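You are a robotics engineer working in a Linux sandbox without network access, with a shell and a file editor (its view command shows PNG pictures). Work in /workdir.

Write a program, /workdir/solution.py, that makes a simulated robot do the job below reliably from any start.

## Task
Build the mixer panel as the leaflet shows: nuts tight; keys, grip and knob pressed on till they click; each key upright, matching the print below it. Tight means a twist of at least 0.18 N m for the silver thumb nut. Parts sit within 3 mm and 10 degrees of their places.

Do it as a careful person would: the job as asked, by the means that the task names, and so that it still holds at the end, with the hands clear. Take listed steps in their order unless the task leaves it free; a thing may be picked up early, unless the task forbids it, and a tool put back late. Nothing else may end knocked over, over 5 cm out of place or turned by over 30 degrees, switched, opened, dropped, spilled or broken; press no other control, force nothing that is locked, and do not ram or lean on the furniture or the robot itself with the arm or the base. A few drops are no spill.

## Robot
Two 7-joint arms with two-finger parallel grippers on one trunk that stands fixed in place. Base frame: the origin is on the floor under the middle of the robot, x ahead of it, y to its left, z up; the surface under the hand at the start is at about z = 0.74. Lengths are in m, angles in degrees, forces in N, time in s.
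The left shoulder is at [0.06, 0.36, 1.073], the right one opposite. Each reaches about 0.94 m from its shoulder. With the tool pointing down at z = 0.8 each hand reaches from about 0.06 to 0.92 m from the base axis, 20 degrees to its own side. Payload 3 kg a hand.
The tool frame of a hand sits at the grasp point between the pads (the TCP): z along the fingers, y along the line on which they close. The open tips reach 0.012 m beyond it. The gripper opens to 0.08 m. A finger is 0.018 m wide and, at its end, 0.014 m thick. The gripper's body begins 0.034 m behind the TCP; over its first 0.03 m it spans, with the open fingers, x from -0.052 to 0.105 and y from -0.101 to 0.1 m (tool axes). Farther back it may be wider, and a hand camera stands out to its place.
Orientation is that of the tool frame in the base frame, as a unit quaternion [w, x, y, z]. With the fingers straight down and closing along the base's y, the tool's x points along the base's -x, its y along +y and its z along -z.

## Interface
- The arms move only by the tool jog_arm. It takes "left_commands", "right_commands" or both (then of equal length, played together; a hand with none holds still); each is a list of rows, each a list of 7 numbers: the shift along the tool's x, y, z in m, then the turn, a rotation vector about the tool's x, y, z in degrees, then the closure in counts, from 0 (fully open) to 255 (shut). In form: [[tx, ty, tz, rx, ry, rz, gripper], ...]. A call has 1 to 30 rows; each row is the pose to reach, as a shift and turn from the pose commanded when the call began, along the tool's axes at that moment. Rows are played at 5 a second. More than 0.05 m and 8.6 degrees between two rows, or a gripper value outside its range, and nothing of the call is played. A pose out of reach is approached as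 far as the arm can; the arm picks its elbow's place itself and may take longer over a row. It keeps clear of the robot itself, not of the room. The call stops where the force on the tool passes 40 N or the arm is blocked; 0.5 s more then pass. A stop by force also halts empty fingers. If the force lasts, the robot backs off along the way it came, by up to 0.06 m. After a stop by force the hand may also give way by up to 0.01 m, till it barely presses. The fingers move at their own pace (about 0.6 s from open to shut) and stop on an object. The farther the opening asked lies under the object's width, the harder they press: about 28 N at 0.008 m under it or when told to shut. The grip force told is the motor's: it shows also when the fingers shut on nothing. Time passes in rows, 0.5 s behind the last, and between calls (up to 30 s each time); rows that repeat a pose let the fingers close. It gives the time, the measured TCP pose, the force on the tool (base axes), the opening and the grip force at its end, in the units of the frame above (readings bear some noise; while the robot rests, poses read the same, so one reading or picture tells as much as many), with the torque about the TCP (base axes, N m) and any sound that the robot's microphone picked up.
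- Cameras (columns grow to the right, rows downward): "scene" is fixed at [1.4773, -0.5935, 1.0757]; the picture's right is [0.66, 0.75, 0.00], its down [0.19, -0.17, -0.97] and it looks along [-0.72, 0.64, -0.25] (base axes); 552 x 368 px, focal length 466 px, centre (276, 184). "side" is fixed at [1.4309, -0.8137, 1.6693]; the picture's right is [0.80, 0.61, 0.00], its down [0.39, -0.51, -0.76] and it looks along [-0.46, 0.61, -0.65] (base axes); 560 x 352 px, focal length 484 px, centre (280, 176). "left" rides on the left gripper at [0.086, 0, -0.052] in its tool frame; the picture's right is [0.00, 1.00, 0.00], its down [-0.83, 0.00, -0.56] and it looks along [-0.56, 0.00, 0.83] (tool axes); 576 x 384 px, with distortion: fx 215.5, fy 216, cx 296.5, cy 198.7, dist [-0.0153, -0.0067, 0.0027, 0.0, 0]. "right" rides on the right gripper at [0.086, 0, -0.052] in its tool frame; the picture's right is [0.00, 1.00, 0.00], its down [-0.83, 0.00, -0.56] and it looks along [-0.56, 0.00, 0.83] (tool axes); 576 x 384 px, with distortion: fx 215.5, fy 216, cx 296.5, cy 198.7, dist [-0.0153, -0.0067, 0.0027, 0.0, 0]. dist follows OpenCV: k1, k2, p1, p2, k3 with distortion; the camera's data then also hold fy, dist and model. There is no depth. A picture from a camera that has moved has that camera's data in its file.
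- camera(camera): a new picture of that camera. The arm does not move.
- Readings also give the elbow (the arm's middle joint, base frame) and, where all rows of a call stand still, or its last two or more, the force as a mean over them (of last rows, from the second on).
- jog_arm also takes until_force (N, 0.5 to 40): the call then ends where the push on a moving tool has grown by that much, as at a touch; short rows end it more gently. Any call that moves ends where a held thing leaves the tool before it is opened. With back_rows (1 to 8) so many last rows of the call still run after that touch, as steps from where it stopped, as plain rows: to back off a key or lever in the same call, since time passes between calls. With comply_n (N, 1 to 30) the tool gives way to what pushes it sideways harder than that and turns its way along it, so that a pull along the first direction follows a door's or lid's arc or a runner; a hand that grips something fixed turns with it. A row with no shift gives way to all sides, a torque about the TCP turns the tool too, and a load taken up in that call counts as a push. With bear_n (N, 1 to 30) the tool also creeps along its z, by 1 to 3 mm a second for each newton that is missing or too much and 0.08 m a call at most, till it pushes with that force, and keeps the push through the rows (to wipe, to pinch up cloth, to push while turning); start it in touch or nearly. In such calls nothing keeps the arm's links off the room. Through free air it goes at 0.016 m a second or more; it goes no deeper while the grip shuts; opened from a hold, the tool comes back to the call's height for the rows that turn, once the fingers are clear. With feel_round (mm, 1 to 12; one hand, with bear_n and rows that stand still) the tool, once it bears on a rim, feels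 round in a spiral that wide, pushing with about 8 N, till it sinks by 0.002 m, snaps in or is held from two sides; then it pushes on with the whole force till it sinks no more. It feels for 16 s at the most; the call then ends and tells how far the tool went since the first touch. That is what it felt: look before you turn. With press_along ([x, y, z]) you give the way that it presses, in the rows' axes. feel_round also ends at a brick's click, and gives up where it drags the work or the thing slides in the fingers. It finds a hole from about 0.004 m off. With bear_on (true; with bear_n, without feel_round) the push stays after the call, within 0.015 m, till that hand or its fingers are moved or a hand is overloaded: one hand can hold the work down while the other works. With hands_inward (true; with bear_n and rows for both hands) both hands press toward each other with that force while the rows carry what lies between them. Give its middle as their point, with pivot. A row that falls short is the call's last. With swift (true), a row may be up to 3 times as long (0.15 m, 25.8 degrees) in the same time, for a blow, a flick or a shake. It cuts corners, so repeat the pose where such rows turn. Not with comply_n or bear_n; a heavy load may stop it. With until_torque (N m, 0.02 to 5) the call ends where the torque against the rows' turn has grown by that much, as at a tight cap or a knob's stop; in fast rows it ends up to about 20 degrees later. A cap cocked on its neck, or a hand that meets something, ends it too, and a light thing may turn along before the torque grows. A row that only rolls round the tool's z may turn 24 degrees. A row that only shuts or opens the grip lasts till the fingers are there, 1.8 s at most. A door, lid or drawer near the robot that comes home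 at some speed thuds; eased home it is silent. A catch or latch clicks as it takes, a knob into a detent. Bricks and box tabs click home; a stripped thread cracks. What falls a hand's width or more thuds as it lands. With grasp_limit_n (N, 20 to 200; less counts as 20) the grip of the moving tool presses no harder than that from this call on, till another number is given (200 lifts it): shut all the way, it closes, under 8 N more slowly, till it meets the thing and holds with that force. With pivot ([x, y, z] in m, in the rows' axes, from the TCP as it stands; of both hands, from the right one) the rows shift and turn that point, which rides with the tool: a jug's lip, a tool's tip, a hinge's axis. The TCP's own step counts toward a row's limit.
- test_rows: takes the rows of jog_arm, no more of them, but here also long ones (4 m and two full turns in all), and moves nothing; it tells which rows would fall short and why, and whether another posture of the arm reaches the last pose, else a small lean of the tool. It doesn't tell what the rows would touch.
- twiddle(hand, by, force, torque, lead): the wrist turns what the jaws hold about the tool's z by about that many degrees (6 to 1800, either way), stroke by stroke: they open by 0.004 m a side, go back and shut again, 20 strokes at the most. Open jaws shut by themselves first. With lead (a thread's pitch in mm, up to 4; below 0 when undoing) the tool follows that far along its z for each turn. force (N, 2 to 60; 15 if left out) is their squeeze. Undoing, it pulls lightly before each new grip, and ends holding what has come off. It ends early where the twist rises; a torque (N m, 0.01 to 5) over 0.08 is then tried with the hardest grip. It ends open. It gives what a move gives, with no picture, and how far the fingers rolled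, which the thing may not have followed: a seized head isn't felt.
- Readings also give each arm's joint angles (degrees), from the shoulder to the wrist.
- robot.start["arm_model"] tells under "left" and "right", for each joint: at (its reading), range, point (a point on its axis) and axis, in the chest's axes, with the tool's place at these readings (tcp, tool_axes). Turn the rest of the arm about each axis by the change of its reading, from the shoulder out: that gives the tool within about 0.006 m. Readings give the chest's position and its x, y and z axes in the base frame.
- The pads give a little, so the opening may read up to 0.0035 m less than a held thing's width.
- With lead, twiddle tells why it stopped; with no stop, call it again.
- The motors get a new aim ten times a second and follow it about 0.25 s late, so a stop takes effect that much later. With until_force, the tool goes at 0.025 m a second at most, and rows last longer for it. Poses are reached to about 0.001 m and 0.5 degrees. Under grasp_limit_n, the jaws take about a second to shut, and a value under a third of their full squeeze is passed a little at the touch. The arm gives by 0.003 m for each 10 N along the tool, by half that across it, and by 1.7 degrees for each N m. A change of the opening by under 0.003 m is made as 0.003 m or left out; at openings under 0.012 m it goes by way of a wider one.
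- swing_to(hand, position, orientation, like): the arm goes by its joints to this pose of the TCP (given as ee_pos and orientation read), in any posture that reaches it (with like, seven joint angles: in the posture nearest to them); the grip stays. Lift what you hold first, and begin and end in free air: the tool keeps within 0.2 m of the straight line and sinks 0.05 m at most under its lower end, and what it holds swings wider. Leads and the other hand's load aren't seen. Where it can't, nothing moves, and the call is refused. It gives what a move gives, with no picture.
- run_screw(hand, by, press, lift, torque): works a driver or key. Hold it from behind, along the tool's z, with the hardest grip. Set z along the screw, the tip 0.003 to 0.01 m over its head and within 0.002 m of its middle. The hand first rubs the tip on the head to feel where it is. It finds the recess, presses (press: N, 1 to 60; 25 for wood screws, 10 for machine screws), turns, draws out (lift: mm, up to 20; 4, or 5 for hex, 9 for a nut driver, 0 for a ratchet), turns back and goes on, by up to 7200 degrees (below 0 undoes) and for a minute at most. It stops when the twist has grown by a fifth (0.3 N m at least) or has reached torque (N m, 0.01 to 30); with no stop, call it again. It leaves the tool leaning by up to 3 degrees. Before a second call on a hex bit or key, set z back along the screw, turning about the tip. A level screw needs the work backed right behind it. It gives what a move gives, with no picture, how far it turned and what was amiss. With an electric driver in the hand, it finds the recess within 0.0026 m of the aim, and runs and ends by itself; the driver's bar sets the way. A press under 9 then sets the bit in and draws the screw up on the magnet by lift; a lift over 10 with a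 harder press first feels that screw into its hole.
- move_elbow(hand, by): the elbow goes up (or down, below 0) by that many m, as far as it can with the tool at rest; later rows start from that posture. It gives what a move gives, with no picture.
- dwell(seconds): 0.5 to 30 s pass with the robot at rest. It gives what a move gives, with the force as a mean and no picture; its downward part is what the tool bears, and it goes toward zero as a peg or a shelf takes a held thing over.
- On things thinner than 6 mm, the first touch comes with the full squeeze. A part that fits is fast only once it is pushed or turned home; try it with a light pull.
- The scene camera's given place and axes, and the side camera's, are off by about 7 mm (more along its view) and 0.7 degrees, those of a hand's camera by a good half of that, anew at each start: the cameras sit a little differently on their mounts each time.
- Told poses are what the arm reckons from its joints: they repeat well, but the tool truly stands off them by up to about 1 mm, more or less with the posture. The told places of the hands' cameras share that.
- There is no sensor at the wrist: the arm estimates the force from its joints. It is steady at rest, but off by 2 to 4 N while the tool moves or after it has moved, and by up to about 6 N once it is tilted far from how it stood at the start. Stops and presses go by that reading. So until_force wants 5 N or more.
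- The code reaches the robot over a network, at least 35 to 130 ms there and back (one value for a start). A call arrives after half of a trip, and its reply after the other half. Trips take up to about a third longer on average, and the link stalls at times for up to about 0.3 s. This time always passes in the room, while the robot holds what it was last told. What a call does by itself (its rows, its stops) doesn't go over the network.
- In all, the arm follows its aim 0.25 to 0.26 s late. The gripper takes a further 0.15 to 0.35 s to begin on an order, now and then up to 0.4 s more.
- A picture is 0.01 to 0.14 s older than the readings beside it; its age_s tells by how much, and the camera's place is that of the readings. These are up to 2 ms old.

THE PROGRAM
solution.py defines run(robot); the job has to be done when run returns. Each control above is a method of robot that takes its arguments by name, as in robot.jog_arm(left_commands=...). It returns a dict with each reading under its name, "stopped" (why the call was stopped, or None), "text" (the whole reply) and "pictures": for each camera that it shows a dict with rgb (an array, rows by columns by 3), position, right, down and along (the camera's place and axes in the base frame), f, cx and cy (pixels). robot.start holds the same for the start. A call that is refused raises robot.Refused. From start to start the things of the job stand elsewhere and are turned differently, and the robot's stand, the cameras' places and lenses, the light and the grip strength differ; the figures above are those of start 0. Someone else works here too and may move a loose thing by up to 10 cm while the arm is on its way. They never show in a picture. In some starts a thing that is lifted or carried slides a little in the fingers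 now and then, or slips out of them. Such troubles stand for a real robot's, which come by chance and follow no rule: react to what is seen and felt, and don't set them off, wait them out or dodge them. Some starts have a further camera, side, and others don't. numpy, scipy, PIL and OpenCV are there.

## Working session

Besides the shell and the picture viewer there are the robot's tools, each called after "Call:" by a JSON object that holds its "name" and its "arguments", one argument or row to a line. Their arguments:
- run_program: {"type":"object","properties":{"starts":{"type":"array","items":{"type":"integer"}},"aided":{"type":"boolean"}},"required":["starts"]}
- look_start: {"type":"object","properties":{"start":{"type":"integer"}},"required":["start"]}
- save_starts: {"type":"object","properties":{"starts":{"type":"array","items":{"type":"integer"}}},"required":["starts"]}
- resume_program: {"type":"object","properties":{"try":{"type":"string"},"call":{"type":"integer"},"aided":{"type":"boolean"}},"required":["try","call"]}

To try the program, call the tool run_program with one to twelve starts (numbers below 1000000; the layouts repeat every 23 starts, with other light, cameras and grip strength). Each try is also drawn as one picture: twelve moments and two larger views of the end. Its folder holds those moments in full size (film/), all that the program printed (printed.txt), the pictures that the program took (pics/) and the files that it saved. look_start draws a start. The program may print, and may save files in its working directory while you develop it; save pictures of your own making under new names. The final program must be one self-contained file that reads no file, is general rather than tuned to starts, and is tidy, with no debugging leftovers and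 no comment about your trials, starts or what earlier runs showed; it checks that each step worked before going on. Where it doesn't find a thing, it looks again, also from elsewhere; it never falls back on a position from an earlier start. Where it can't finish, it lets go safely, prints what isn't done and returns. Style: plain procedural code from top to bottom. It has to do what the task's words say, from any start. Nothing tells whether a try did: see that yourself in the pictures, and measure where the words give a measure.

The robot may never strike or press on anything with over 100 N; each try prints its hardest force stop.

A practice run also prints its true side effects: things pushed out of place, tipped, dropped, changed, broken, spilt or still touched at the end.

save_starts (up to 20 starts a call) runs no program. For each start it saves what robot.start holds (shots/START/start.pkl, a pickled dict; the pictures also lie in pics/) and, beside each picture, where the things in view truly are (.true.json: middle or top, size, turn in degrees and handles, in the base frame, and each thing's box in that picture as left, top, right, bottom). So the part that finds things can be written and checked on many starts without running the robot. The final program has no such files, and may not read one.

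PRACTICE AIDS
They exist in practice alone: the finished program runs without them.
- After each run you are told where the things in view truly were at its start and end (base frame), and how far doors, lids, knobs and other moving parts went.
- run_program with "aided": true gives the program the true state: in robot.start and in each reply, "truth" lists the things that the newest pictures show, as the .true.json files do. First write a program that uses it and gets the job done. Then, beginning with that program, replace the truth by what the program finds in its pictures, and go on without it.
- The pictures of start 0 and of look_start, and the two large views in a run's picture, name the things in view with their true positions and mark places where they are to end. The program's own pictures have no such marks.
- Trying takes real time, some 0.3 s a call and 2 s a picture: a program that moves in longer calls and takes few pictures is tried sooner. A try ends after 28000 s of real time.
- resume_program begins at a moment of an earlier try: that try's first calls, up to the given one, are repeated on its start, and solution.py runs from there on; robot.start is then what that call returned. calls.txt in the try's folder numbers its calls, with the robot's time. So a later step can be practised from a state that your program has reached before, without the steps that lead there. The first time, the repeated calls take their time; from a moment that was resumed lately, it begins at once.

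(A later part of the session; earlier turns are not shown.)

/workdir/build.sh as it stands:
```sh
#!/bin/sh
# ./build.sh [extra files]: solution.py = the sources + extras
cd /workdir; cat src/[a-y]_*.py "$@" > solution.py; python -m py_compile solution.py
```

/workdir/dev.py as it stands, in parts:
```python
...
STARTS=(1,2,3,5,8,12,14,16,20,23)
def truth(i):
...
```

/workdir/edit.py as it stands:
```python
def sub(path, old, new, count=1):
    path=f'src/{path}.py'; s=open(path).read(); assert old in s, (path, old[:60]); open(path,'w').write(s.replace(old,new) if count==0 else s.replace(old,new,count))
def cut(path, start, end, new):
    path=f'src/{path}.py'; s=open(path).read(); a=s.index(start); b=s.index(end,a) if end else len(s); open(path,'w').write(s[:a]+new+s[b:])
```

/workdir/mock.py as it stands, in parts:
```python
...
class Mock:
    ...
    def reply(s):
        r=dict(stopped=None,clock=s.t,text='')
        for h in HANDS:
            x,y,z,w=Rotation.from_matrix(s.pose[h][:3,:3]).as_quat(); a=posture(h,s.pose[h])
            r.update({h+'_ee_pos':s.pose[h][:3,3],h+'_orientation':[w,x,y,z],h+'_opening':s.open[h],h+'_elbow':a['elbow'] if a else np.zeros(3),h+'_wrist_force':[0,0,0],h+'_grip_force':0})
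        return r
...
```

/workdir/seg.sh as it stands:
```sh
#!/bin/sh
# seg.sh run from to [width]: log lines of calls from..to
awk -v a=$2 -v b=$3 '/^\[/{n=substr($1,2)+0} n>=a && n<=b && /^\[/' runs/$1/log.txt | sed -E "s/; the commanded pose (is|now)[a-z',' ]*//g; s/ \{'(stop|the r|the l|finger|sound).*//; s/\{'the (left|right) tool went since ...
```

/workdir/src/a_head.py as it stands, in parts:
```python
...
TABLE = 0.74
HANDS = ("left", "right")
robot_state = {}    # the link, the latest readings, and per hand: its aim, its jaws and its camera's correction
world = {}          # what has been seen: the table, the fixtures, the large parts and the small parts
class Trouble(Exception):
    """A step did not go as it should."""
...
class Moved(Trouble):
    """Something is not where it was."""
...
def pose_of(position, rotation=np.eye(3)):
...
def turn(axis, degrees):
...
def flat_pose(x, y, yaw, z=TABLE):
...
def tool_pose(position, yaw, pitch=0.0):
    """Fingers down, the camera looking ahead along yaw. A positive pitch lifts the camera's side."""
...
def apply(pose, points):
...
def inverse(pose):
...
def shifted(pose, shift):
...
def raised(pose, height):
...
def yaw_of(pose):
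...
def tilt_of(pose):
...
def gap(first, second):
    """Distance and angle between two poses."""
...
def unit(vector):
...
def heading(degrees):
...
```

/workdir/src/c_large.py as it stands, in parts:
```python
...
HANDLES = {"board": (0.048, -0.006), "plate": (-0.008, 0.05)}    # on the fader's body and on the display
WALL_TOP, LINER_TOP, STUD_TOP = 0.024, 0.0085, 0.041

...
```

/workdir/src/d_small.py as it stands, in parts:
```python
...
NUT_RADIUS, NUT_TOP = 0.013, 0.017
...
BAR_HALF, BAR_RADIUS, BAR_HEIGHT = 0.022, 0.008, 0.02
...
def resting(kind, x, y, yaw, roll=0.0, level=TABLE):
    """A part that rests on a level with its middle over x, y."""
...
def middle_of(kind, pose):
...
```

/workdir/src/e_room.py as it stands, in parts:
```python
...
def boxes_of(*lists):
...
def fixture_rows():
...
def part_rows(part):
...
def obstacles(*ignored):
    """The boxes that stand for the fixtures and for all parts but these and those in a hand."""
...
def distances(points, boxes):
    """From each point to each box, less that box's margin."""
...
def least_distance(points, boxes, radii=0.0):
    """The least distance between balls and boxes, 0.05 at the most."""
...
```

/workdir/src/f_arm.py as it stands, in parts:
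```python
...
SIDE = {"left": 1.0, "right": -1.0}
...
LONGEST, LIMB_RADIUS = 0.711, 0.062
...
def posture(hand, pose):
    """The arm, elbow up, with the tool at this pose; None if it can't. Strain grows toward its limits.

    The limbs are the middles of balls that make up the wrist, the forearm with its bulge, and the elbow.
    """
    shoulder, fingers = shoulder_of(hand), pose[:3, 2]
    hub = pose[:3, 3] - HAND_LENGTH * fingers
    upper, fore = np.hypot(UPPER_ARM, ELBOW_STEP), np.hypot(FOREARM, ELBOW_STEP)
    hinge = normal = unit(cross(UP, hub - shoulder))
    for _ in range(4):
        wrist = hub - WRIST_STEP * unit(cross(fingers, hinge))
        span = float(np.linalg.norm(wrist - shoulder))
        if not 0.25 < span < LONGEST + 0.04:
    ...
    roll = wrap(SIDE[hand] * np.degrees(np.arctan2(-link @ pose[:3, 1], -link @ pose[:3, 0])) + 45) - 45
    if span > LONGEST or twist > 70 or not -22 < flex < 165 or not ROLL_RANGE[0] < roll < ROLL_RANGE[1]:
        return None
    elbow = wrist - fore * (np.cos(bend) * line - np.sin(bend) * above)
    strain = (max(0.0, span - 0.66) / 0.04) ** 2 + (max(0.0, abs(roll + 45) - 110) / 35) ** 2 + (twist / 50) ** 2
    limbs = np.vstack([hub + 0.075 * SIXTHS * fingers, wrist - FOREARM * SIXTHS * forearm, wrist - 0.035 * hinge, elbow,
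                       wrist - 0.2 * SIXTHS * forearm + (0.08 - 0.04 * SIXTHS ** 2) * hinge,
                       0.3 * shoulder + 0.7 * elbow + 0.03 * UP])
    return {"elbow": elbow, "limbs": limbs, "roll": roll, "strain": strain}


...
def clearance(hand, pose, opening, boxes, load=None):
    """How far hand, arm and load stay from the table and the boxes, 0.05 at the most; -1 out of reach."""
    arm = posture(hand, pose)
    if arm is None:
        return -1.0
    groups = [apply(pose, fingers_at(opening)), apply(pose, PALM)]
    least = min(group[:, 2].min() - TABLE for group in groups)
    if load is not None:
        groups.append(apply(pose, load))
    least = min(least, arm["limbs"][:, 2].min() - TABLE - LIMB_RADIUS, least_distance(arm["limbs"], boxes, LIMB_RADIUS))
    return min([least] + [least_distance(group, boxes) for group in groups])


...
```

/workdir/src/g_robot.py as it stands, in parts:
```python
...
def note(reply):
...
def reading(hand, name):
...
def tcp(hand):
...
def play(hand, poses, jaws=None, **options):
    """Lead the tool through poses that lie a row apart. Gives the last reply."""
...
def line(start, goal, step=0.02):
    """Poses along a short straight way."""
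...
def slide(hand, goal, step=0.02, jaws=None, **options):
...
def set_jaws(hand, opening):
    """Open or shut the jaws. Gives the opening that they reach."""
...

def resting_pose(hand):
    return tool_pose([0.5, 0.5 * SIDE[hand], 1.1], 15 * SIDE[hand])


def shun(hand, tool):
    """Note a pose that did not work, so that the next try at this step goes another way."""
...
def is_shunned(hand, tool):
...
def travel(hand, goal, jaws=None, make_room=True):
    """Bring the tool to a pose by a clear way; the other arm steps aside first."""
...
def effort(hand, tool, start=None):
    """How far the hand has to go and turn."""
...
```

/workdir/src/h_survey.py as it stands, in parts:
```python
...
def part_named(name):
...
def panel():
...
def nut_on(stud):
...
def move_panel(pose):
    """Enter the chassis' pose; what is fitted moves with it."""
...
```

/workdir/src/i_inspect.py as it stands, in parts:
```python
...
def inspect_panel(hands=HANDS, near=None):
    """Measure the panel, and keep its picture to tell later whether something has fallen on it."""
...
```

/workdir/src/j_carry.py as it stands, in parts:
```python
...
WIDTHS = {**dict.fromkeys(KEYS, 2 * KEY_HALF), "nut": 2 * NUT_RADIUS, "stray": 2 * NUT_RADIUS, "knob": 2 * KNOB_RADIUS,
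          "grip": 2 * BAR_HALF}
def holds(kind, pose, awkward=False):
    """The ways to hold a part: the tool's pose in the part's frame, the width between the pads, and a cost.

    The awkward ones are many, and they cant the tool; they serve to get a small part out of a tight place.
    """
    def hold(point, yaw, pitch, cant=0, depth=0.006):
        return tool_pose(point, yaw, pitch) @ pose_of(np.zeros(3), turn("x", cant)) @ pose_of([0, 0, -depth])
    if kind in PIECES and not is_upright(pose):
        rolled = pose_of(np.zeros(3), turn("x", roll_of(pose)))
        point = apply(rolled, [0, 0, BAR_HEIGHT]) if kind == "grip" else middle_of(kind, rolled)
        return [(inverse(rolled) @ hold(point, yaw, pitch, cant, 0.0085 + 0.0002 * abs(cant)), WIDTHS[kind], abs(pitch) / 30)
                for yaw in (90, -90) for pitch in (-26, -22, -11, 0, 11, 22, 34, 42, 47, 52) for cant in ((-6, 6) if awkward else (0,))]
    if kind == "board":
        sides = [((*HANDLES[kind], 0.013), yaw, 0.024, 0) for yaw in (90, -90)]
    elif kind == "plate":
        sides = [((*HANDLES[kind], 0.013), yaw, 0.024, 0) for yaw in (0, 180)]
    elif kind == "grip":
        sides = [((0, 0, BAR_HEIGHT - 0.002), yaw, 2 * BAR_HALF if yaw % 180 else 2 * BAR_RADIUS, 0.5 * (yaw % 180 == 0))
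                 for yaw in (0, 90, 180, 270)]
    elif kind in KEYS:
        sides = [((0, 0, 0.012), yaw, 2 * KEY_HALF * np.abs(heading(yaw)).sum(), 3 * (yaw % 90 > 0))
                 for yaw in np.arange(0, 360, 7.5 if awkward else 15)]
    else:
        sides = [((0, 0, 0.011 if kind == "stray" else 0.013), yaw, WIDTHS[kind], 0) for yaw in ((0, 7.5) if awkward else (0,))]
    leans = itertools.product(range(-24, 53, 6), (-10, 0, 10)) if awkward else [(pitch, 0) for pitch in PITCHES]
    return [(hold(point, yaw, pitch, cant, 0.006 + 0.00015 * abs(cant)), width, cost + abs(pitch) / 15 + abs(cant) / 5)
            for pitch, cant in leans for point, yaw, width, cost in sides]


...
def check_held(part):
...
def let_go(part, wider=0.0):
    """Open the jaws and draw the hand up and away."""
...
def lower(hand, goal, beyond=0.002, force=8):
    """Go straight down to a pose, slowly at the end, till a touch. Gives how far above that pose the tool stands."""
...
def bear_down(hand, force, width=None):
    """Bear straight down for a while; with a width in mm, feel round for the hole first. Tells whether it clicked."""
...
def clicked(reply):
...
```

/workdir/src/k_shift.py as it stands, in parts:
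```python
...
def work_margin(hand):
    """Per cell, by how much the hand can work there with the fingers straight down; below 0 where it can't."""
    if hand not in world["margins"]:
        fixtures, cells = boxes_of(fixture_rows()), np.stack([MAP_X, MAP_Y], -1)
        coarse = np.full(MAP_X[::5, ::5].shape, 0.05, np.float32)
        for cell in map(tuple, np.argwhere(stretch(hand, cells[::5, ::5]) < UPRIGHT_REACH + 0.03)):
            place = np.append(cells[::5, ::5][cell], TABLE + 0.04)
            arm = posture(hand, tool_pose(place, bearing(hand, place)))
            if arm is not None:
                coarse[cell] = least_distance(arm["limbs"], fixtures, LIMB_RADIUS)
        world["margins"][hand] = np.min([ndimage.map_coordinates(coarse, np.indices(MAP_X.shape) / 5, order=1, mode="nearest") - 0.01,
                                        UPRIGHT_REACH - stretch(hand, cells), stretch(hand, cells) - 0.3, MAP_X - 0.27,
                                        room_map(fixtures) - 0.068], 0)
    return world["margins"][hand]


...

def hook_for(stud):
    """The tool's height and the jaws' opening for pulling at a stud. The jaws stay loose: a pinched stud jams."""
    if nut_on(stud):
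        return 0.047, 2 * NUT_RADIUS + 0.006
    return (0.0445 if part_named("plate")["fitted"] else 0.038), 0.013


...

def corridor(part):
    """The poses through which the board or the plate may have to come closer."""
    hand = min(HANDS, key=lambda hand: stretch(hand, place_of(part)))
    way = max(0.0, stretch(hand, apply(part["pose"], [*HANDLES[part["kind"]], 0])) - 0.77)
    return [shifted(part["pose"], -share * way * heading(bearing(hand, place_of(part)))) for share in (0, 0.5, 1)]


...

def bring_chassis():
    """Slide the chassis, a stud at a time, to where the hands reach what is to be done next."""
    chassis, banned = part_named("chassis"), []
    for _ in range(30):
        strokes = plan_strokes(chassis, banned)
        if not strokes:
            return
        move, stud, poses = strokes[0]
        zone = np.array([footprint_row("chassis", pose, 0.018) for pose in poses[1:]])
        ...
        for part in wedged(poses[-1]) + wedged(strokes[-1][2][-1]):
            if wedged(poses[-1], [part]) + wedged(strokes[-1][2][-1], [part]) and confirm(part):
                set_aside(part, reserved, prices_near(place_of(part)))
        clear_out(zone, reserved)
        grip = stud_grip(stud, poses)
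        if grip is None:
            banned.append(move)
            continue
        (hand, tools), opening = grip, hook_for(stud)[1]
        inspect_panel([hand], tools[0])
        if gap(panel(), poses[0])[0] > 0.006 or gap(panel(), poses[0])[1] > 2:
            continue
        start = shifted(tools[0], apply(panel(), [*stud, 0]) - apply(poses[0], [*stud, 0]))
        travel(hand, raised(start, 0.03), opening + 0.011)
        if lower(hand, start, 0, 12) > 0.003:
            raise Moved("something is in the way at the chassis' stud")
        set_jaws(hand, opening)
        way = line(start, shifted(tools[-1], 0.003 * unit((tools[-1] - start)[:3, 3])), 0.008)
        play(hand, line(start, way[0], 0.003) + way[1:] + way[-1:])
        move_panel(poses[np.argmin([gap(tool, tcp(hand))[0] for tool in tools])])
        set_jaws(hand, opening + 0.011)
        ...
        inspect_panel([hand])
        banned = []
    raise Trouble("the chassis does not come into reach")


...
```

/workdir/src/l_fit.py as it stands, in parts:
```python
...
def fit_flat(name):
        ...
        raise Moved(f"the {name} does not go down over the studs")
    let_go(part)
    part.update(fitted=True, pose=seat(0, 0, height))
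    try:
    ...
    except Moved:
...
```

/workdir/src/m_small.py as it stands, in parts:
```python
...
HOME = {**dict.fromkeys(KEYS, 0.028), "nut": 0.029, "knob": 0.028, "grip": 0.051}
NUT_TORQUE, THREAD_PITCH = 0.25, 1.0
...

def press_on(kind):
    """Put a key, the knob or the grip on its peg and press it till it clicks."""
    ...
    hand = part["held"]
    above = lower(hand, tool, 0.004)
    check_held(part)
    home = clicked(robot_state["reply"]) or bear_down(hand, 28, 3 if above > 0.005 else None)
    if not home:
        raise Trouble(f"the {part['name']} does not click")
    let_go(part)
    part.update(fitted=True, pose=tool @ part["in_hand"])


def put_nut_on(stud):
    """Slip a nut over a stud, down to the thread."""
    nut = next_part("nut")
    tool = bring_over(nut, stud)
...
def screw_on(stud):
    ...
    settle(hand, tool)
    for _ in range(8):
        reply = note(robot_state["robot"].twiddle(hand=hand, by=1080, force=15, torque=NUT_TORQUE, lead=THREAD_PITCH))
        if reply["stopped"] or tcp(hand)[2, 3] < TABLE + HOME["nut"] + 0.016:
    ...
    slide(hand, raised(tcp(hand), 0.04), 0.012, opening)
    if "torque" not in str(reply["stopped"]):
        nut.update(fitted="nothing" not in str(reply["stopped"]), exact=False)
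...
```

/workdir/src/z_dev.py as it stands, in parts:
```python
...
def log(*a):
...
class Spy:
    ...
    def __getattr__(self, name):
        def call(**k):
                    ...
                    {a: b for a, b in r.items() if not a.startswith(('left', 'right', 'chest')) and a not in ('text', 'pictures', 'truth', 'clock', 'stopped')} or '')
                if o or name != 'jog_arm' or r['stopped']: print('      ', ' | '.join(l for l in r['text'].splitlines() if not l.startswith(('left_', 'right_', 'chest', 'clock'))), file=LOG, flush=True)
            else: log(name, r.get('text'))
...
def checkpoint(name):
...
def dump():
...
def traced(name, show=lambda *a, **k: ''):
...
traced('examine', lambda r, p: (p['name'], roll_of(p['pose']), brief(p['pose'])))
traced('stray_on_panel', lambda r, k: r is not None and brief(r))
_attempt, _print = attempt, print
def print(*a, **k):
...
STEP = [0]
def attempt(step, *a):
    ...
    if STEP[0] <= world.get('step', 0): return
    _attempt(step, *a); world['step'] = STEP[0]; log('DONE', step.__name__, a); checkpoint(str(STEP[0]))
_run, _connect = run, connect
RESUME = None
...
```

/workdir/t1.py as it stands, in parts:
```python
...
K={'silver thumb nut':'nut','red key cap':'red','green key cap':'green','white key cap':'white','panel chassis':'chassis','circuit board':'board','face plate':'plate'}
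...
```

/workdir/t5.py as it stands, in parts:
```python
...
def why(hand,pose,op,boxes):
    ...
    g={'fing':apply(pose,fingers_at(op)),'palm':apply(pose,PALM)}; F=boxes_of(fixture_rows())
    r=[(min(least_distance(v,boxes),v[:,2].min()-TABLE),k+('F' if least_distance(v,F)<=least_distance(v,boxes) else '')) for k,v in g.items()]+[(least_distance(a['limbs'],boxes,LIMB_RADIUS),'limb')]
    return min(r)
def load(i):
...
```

```bash
cd /workdir; cat > e1.py <<'E'
from edit import *
sub('c_large','WALL_TOP, LINER_TOP, STUD_TOP = 0.024,','WALL_TOP, LINER_TOP, STUD_TOP = 0.0265,')
sub('f_arm','''    return {"elbow": elbow, "limbs": limbs, "roll": roll, "strain": strain}''',
'''    doubt = 0.001 * max(0.0, twist - 20) + 0.0025 * max(0.0, 18 - abs(flex))
    return {"elbow": elbow, "limbs": limbs, "radius": LIMB_RADIUS + min(doubt, 0.06), "roll": roll, "strain": strain, "flex": flex, "twist": twist}''')
sub('f_arm','''    The limbs are the middles of balls that make up the wrist, the forearm with its bulge, and the elbow.
''','''    The limbs are the middles of balls that make up the wrist, the forearm with its bulge, and the elbow. They count
    as thicker where the wrist is nearly straight or much twisted, as the arm may then stand otherwise.
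''')
sub('f_arm','least_distance(arm["limbs"], boxes, LIMB_RADIUS))','least_distance(arm["limbs"], boxes, arm["radius"]))')
sub('k_shift','least_distance(arm["limbs"], fixtures, LIMB_RADIUS)','least_distance(arm["limbs"], fixtures, arm["radius"])')
cut('k_shift','def hook_for(stud):','def corridor(part):','''def hook_for(stud, yaw, pitch, way):
    """How to pull a stud: the tool's pose, taken from the stud's foot, and the jaws' openings for coming and for pulling.

    The stud lies loosely between the jaws, since a pinched one jams. Where it would slip out along the pads, the
    jaws push it with their sides instead. Gives None if the way suits neither.
    """
    radius, top, floor = (NUT_RADIUS, HOME["nut"] + NUT_TOP, 0.035) if nut_on(stud) else \\
        (0.003, STUD_TOP, 0.0325 if part_named("plate")["fitted"] else WALL_TOP + 0.003)
    tool, along_pads = tool_pose(np.zeros(3), yaw, pitch), way @ heading(yaw)
    ahead = heading(yaw) * (1 if along_pads > 0 else -1)
    sides = apply(tool, [(x, 0, z) for x in (-0.009, 0.009) for z in np.arange(0.012, -0.02, -0.001)])
    tool = raised(tool, floor - sides[:, 2].min())
    beside = sides[sides[:, 2] + tool[2, 3] < top] @ ahead
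    if abs(along_pads) < 0.4:
        return shifted(tool, -beside.mean() * ahead), 2 * radius + 0.018, 2 * radius + 0.007
    if abs(along_pads) > 0.9:
        return shifted(tool, -(beside.max() + radius + 0.0045) * ahead), radius, radius
    return None


def stud_grip(stud, poses):
    """A hand, its poses and its jaws' openings for pulling a stud along; None if no hand can."""
    moving = [part for part in world["parts"] if part["fitted"] or part["kind"] == "chassis"]
    own = [boxes_of(*(part_rows({**part, "pose": pose @ inverse(panel()) @ part["pose"]}) for part in moving)) for pose in poses]
    others, places, choices = obstacles(*moving), [apply(pose, [*stud, 0]) for pose in poses], []
    way = unit(places[-1] - places[0])
    for hand, yaw, pitch in itertools.product(HANDS, range(0, 360, 10), (0, -15, 20, 32)):
        hook = hook_for(stud, yaw, pitch, way)
        tools = [shifted(hook[0], place) for place in places] if hook else []
        arms = [posture(hand, tool) for tool in tools[:1] + tools[-1:]]
        if hook and all(arms) and abs(arms[0]["roll"] - arms[1]["roll"]) < 120 and not is_shunned(hand, tools[0]):
            skew = abs(way @ heading(yaw)) ** 2
            choices.append((max(arm["strain"] for arm in arms) + abs(pitch) / 20 + effort(hand, tools[0]) / 4
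                            + min(8 * skew, 9 - 8 * skew), hand, tools, *hook[1:]))
    for _, hand, tools, wide, narrow in sorted(choices, key=lambda choice: choice[0]):
        if all(clearance(hand, tool, wide, rows) > -0.0005 and clearance(hand, tool, wide, others) > 0.004
               for tool, rows in zip(tools, own)):
            return hand, tools, wide, narrow
    return None


''')
cut('k_shift','        (hand, tools), opening = grip','    raise Trouble("the chassis does not come','''        inspect_panel(grip[:1], grip[1][0])
        if gap(panel(), poses[0])[0] < 0.006 and gap(panel(), poses[0])[1] < 2:
            pull_stud(stud, poses, *grip)
            banned = []
''')
sub('k_shift','def bring_chassis():','''def pull_stud(stud, poses, hand, tools, wide, narrow):
    """Draw the chassis through these poses by a stud, and look how far it has come."""
    first, way = apply(panel(), [*stud, 0]), (tools[-1] - tools[0])[:3, 3]
    start = shifted(tools[0], first - apply(poses[0], [*stud, 0]))
    travel(hand, raised(start, 0.03), wide)
    if lower(hand, start, 0, 12) > 0.004:
        shun(hand, start)
        raise Moved("something is in the way at the chassis' stud")
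    set_jaws(hand, narrow)
    stroke = line(start, shifted(tools[-1], 0.005 * unit(way)), 0.008)
    play(hand, line(start, stroke[0], 0.003) + stroke[1:] + stroke[-1:])
    move_panel(poses[np.argmin([gap(tool, tcp(hand))[0] for tool in tools])])
    slide(hand, shifted(robot_state[hand]["aim"], -0.004 * unit(way)), jaws=wide)
    slide(hand, raised(robot_state[hand]["aim"], 0.035))
    inspect_panel([hand])
    if (apply(panel(), [*stud, 0]) - first) @ way < 0.4 * way @ way:
        shun(hand, start)


def bring_chassis():''')
cut('m_small','    above = lower(hand, tool, 0.004)','    let_go(part)\n    part.update(fitted=True','''    lower(hand, tool, 0.004)
    for width in (3, 3, 5, 5):
        check_held(part)
        if clicked(robot_state["reply"]):
            break
        if tcp(hand)[2, 3] - tool[2, 3] > 0.005:
            bear_down(hand, 28, width)
        elif not ease_sideways(hand):
            bear_down(hand, 28 if width == 3 else 30)
    if not clicked(robot_state["reply"]):
        raise Trouble(f"the {part['name']} does not click")
''')
sub('m_small','def press_on(kind):','''def ease_sideways(hand):
    """Give way to what pushes the tool sideways. Tells whether something clicked."""
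    push = reading(hand, "wrist_force") * [1, 1, 0]
    return np.linalg.norm(push) > 6 and clicked(slide(hand, shifted(tcp(hand), 0.0001 * push)))


def press_on(kind):''')
cut('m_small','    for _ in range(8):\n        reply = note(','    if "torque" not in','''    wrist, rolled, lowest = reading(hand, "joint angles")[6], 0.0, TABLE + HOME["nut"] + 0.019
    for _ in range(5):
        reply = note(robot_state["robot"].twiddle(hand=hand, by=1080, force=15, torque=NUT_TORQUE, lead=THREAD_PITCH))
        robot_state[hand]["aim"], rolled = tcp(hand), rolled + abs(reply.get("fingers rolled", 0.0))
        height = max(lowest, tool[2, 3] - rolled * THREAD_PITCH / 360000)
        if reply["stopped"]:
            break
        if abs(height - tcp(hand)[2, 3]) > 0.0015:
            slide(hand, raised(tcp(hand), height - tcp(hand)[2, 3]), jaws=opening)
    nut["pose"] = raised(nut["pose"], height - tool[2, 3])
    slide(hand, raised(tcp(hand), 0.04), 0.012, opening)
    unwind(hand, wrist)
''')
sub('g_robot','def resting_pose(hand):','''def unwind(hand, angle):
    """Roll the tool till the wrist's last joint is back at this angle."""
    start, swing = robot_state[hand]["aim"], SIDE[hand] * (angle - reading(hand, "joint angles")[6])
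    count = int(abs(swing) / 8) + 1
    if posture(hand, start) is None or abs(swing) > 150:
        play(hand, [start @ pose_of(np.zeros(3), turn("z", -swing * min(1, k / count))) for k in range(1, count + 2)])


def resting_pose(hand):''')
sub('j_carry','''        return [(inverse(rolled) @ hold(point, yaw, pitch, cant, 0.0085 + 0.0002 * abs(cant)), WIDTHS[kind], abs(pitch) / 30)
                for yaw in (90, -90) for pitch''','''        sides = [(point, yaw, WIDTHS[kind], 0) for yaw in (90, -90)]
        if kind == "grip":
            sides += [(middle_of(kind, rolled), yaw, BAR_HEIGHT + BAR_RADIUS, 2) for yaw in (0, 180)]
        return [(inverse(rolled) @ hold(point, yaw, pitch, cant, 0.0085 + 0.0002 * abs(cant)), width, cost + abs(pitch) / 30)
                for point, yaw, width, cost in sides for pitch''')
E
python3 e1.py; sed -i "s/'roll',round(a\['roll'\]))/'roll',round(a['roll']),'flex',round(a['flex']),'twist',round(a['twist']),'extra',round(1000*(a['radius']-LIMB_RADIUS)))/" t16.py; cat > t16.py <<'E'
from t5 import *
for run,cp,pos,yaw,at in (('020_start17','cp_19',(.5737,.3248),-89.8,None),('020_start11','cp_19',(.5743,-.1091),-89.6,None),('020_start11','cp_19',(.5727,-.1166),-119.3,None)):
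    load(f'runs/{run}/{cp}.pkl'); print(run)
    pose=flat_pose(*pos,yaw,.748)@pose_of(np.zeros(3),turn('x',90))
    world['fixture margin']=0; F=boxes_of(fixture_rows())
    for H,w,c in holds('grip',pose):
        t=pose@H; a=posture('left',t)
        if a and abs(tilt_of(t)-24)<3 and c<2 and t[0,2]>0: 
            d=distances(a['limbs'],F).min(1)-LIMB_RADIUS
            print('fingers',t[:3,2].round(2),'limb',(d.min()*1000).round(),'roll',round(a['roll']),'flex',round(a['flex']),'twist',round(a['twist']),'extra',round(1000*(a['radius']-LIMB_RADIUS)))
E
python3 t16.py; python3 - <<'E'
import sys; sys.path.insert(0,'/workdir')
from dev import *
for r in (.3,.35,.4,.5,.6,.7,.78):
    print(r,[ (p,round(a['flex'])) for p in (-22,-11,0,11,22) for a in [posture('left',tool_pose([.06+r,.36,.76],0,p))] if a])
E
grep -n "ROLLS\[" src/*.py
```

```text
020_start17
fingers [ 0.37  0.   -0.93] limb 7.0 roll 0 flex -20 twist 6 extra 0
fingers [ 0.37  0.   -0.93] limb 7.0 roll -180 flex -20 twist 6 extra 0
020_start11
fingers [ 0.44  0.   -0.9 ] limb 36.0 roll 91 flex 21 twist 52 extra 32
fingers [ 0.37  0.   -0.93] limb 34.0 roll 82 flex 21 twist 42 extra 22
fingers [ 0.37  0.   -0.93] limb 34.0 roll -98 flex 21 twist 42 extra 22
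020_start11
fingers [ 0.38 -0.21 -0.9 ] limb 9.0 roll -45 flex -6 twist 56 extra 60
fingers [ 0.33 -0.18 -0.93] limb 48.0 roll 32 flex 8 twist 23 extra 29
fingers [ 0.33 -0.18 -0.93] limb 48.0 roll -148 flex 8 twist 23 extra 29
0.3 [(11, 14), (22, 30)]
0.35 [(-11, -18), (0, 1), (11, 19), (22, 35)]
0.4 [(-11, -12), (0, 7), (11, 24), (22, 40)]
0.5 [(-22, -19), (-11, 0), (0, 17), (11, 34), (22, 50)]
0.6 [(-22, -7), (-11, 11), (0, 28), (11, 45), (22, 62)]
0.7 [(-22, 5), (-11, 23), (0, 41), (11, 60), (22, 82)]
0.78 [(-22, 17), (-11, 36), (0, 57)]
src/d_small.py:144:    for roll in ROLLS[kind]:
src/m_small.py:38:    roll = ROLLS[kind][roll_of(part["pose"])]
```

```bash
cd /workdir; cat > e1.py <<'E'
from edit import *
sub('f_arm','doubt = 0.001 * max(0.0, twist - 20) + 0.0025 * max(0.0, 18 - abs(flex))','doubt = 0.0012 * max(0.0, twist - 15) + 0.002 * max(0.0, -8 - flex)')
sub('f_arm','LIMB_RADIUS + min(doubt, 0.06), "roll": roll, "strain": strain, "flex": flex, "twist": twist}','LIMB_RADIUS + doubt, "roll": roll, "strain": strain}')
sub('f_arm','where the wrist is nearly straight or much twisted','where the wrist is bent back or much twisted')
E
python3 e1.py; sed -i "s/h+'_grip_force':0/h+'_grip_force':0,h+'_joint angles':[0]*7/" mock.py; sed -i "s/least_distance(a\['limbs'\],boxes,LIMB_RADIUS)/least_distance(a['limbs'],boxes,a['radius'])/" t5.py
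mkdir -p worlds; python3 - <<'E'
import pickle
for s in (0,11,13,15,17,18,21,22):
    w=pickle.load(open(f'/workdir/runs/020_start{s}/cp_1.pkl','rb'))[0]
    print(s,[p['kind'] for p in w['parts']].count('nut'),len(w['parts']))
E
sed -n '/def full/,/return m/p' t4.py; cat t1.py | head -30
```

```text
0 5 19
11 5 19
13 5 19
15 5 19
17 5 19
18 5 19
21 5 19
22 5 19
def full(i):
    if os.path.exists(f'worlds/{i}.pkl'):
        m=mock(1); w=pickle.load(open(f'worlds/{i}.pkl','rb')); world.clear(); world.update(w); return m
from dev import *
import sys
K={'silver thumb nut':'nut','red key cap':'red','green key cap':'green','white key cap':'white','panel chassis':'chassis','circuit board':'board','face plate':'plate'}
def setup(i):
    V=survey_views(i)[:4]; map_room(V); world['parts']=[]
    for t in truth(i):
        k=K[t['name']]; world['parts'].append(dict(kind=k,name=k,pose=flat_pose(*t['centre'][:2],t['yaw']),exact=True,fitted=False))
    for h in HANDS: robot_state[h]=dict(aim=resting_pose(h))
if __name__=='__main__':
  for i in STARTS:
    setup(i); c=part_named('chassis'); t0=time.time()
    try: S=plan_strokes(c,[])
    except Trouble as e: print(i,e); continue
    z=np.array([footprint_row('chassis',p,0.018) for s in S for p in s[2]]).reshape(-1,8)
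    print(i,round(time.time()-t0,1),np.round(c['pose'][:2,3],2),round(yaw_of(c['pose'])),[(int(m),len(p)-1,stud_grip(c,s,p) is not None) for m,s,p in S],S and (np.round(S[-1][2][-1][:2,3],2),round(yaw_of(S[-1][2][-1])),len(in_the_way(z))))
```

```bash
cd /workdir; cat > mkworlds.py <<'E'
from t1 import *
for s in range(23):
    f=sorted(glob.glob(f'runs/0[12][07-9]_start{s}/cp_1.pkl'))
    if s in STARTS or not f: continue
    w=pickle.load(open(f[-1],'rb'))[0]; P=[]; n={}
    for t in truth(s):
        k=K[t['name']]; n[k]=n.get(k,0)+1
        P.append(dict(kind=k,name=f'{k} {n[k]}' if k in('red','green') else k,pose=flat_pose(*t['centre'][:2],t['yaw']),exact=True,fitted=False))
    for p in w['parts']:
        if p['kind'] in ('grip','knob','yellow'): P.append(dict(p,name=p['kind'],exact=True,pose=resting(p['kind'],*p['pose'][:2,3],s*37,90*(p['kind']=='grip'))))
    w['parts']=P; w['margins']={}; w['shunned']=[]; w.pop('step',None); pickle.dump(w,open(f'worlds/{s}.pkl','wb')); print(s,len(P),end='; ')
E
python3 mkworlds.py; ./build.sh; python3 undef.py; (timeout 550 python3 t4.py 13 6 > v/m1.txt 2>&1 &); (timeout 550 python3 t4.py 15 17 > v/m2.txt 2>&1 &) ; sleep 170; cat v/m1.txt v/m2.txt
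```

```text
0 19; 4 19; 6 19; 7 19; 9 19; 10 19; 11 19; 13 19; 15 19; 17 19; 18 19; 19 19; 21 19; 22 19; undefined set() unused {'run'}
13 [0.67 0.17] -136 calls 343 takes 27 53s cha4/9 red2/2 red2/2 gre3/15 [no hand can bring the green 1 to its place;no hand can bring the green 1 to its place] gri2/3
6 [0.66 0.03] 113 calls 315 takes 24 54s nut2/12 [no hand can bring the nut to its place;no hand can bring the nut to its place] red2/3 gre2/7 [no hand can bring the green 3 to its place] whi2/3 gri2/3
15 [ 0.72 -0.07] 97 calls 389 takes 32 53s cha7/11 boa3/4 red2/7 [no hand can bring the red 2 to its place] gre2/2 gre2/2 gri3/8
17 [ 0.7  -0.01] 100 calls 345 takes 27 51s cha2/6 red2/10 [no hand can bring the red 2 to its place] gre2/3 gre2/3 yel2/3 whi2/3 gri3/5
```

```bash
cd /workdir; python3 - <<'E'
s=open('src/z_dev.py').read()
s=s.replace("log('DONE', step.__name__, a); checkpoint(str(STEP[0]))","log('DONE', step.__name__, a); checkpoint(str(STEP[0]))\n    if STEP[0] == 20: inspect_panel(); cv2.imwrite('final.png', world['panel picture']['view']['rgb'][..., ::-1].astype(np.uint8))")
s=s.replace("traced('stray_on_panel'","traced('stud_grip', lambda r, *a: r and (r[0], round(yaw_of(r[1][0])), round(tilt_of(r[1][0])), r[3]))\ntraced('stray_on_panel'")
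s=s.replace("if o or name != 'jog_arm' or r['stopped']:","if 'leant' in r['text']: log('LEANT', r[h + '_joint angles'], r[h + '_elbow'], r[h + '_orientation'])\n                if o or name != 'jog_arm' or r['stopped']:")
open('src/z_dev.py','w').write(s)
E
./build.sh src/z_dev.py; cp -r src bak/src_0245; (timeout 3000 python3 t4.py 0 4 7 9 10 11 18 19 21 22 1 2 3 5 8 12 14 16 20 > v/m3.txt 2>&1 &)
```

```text
(no output)
```

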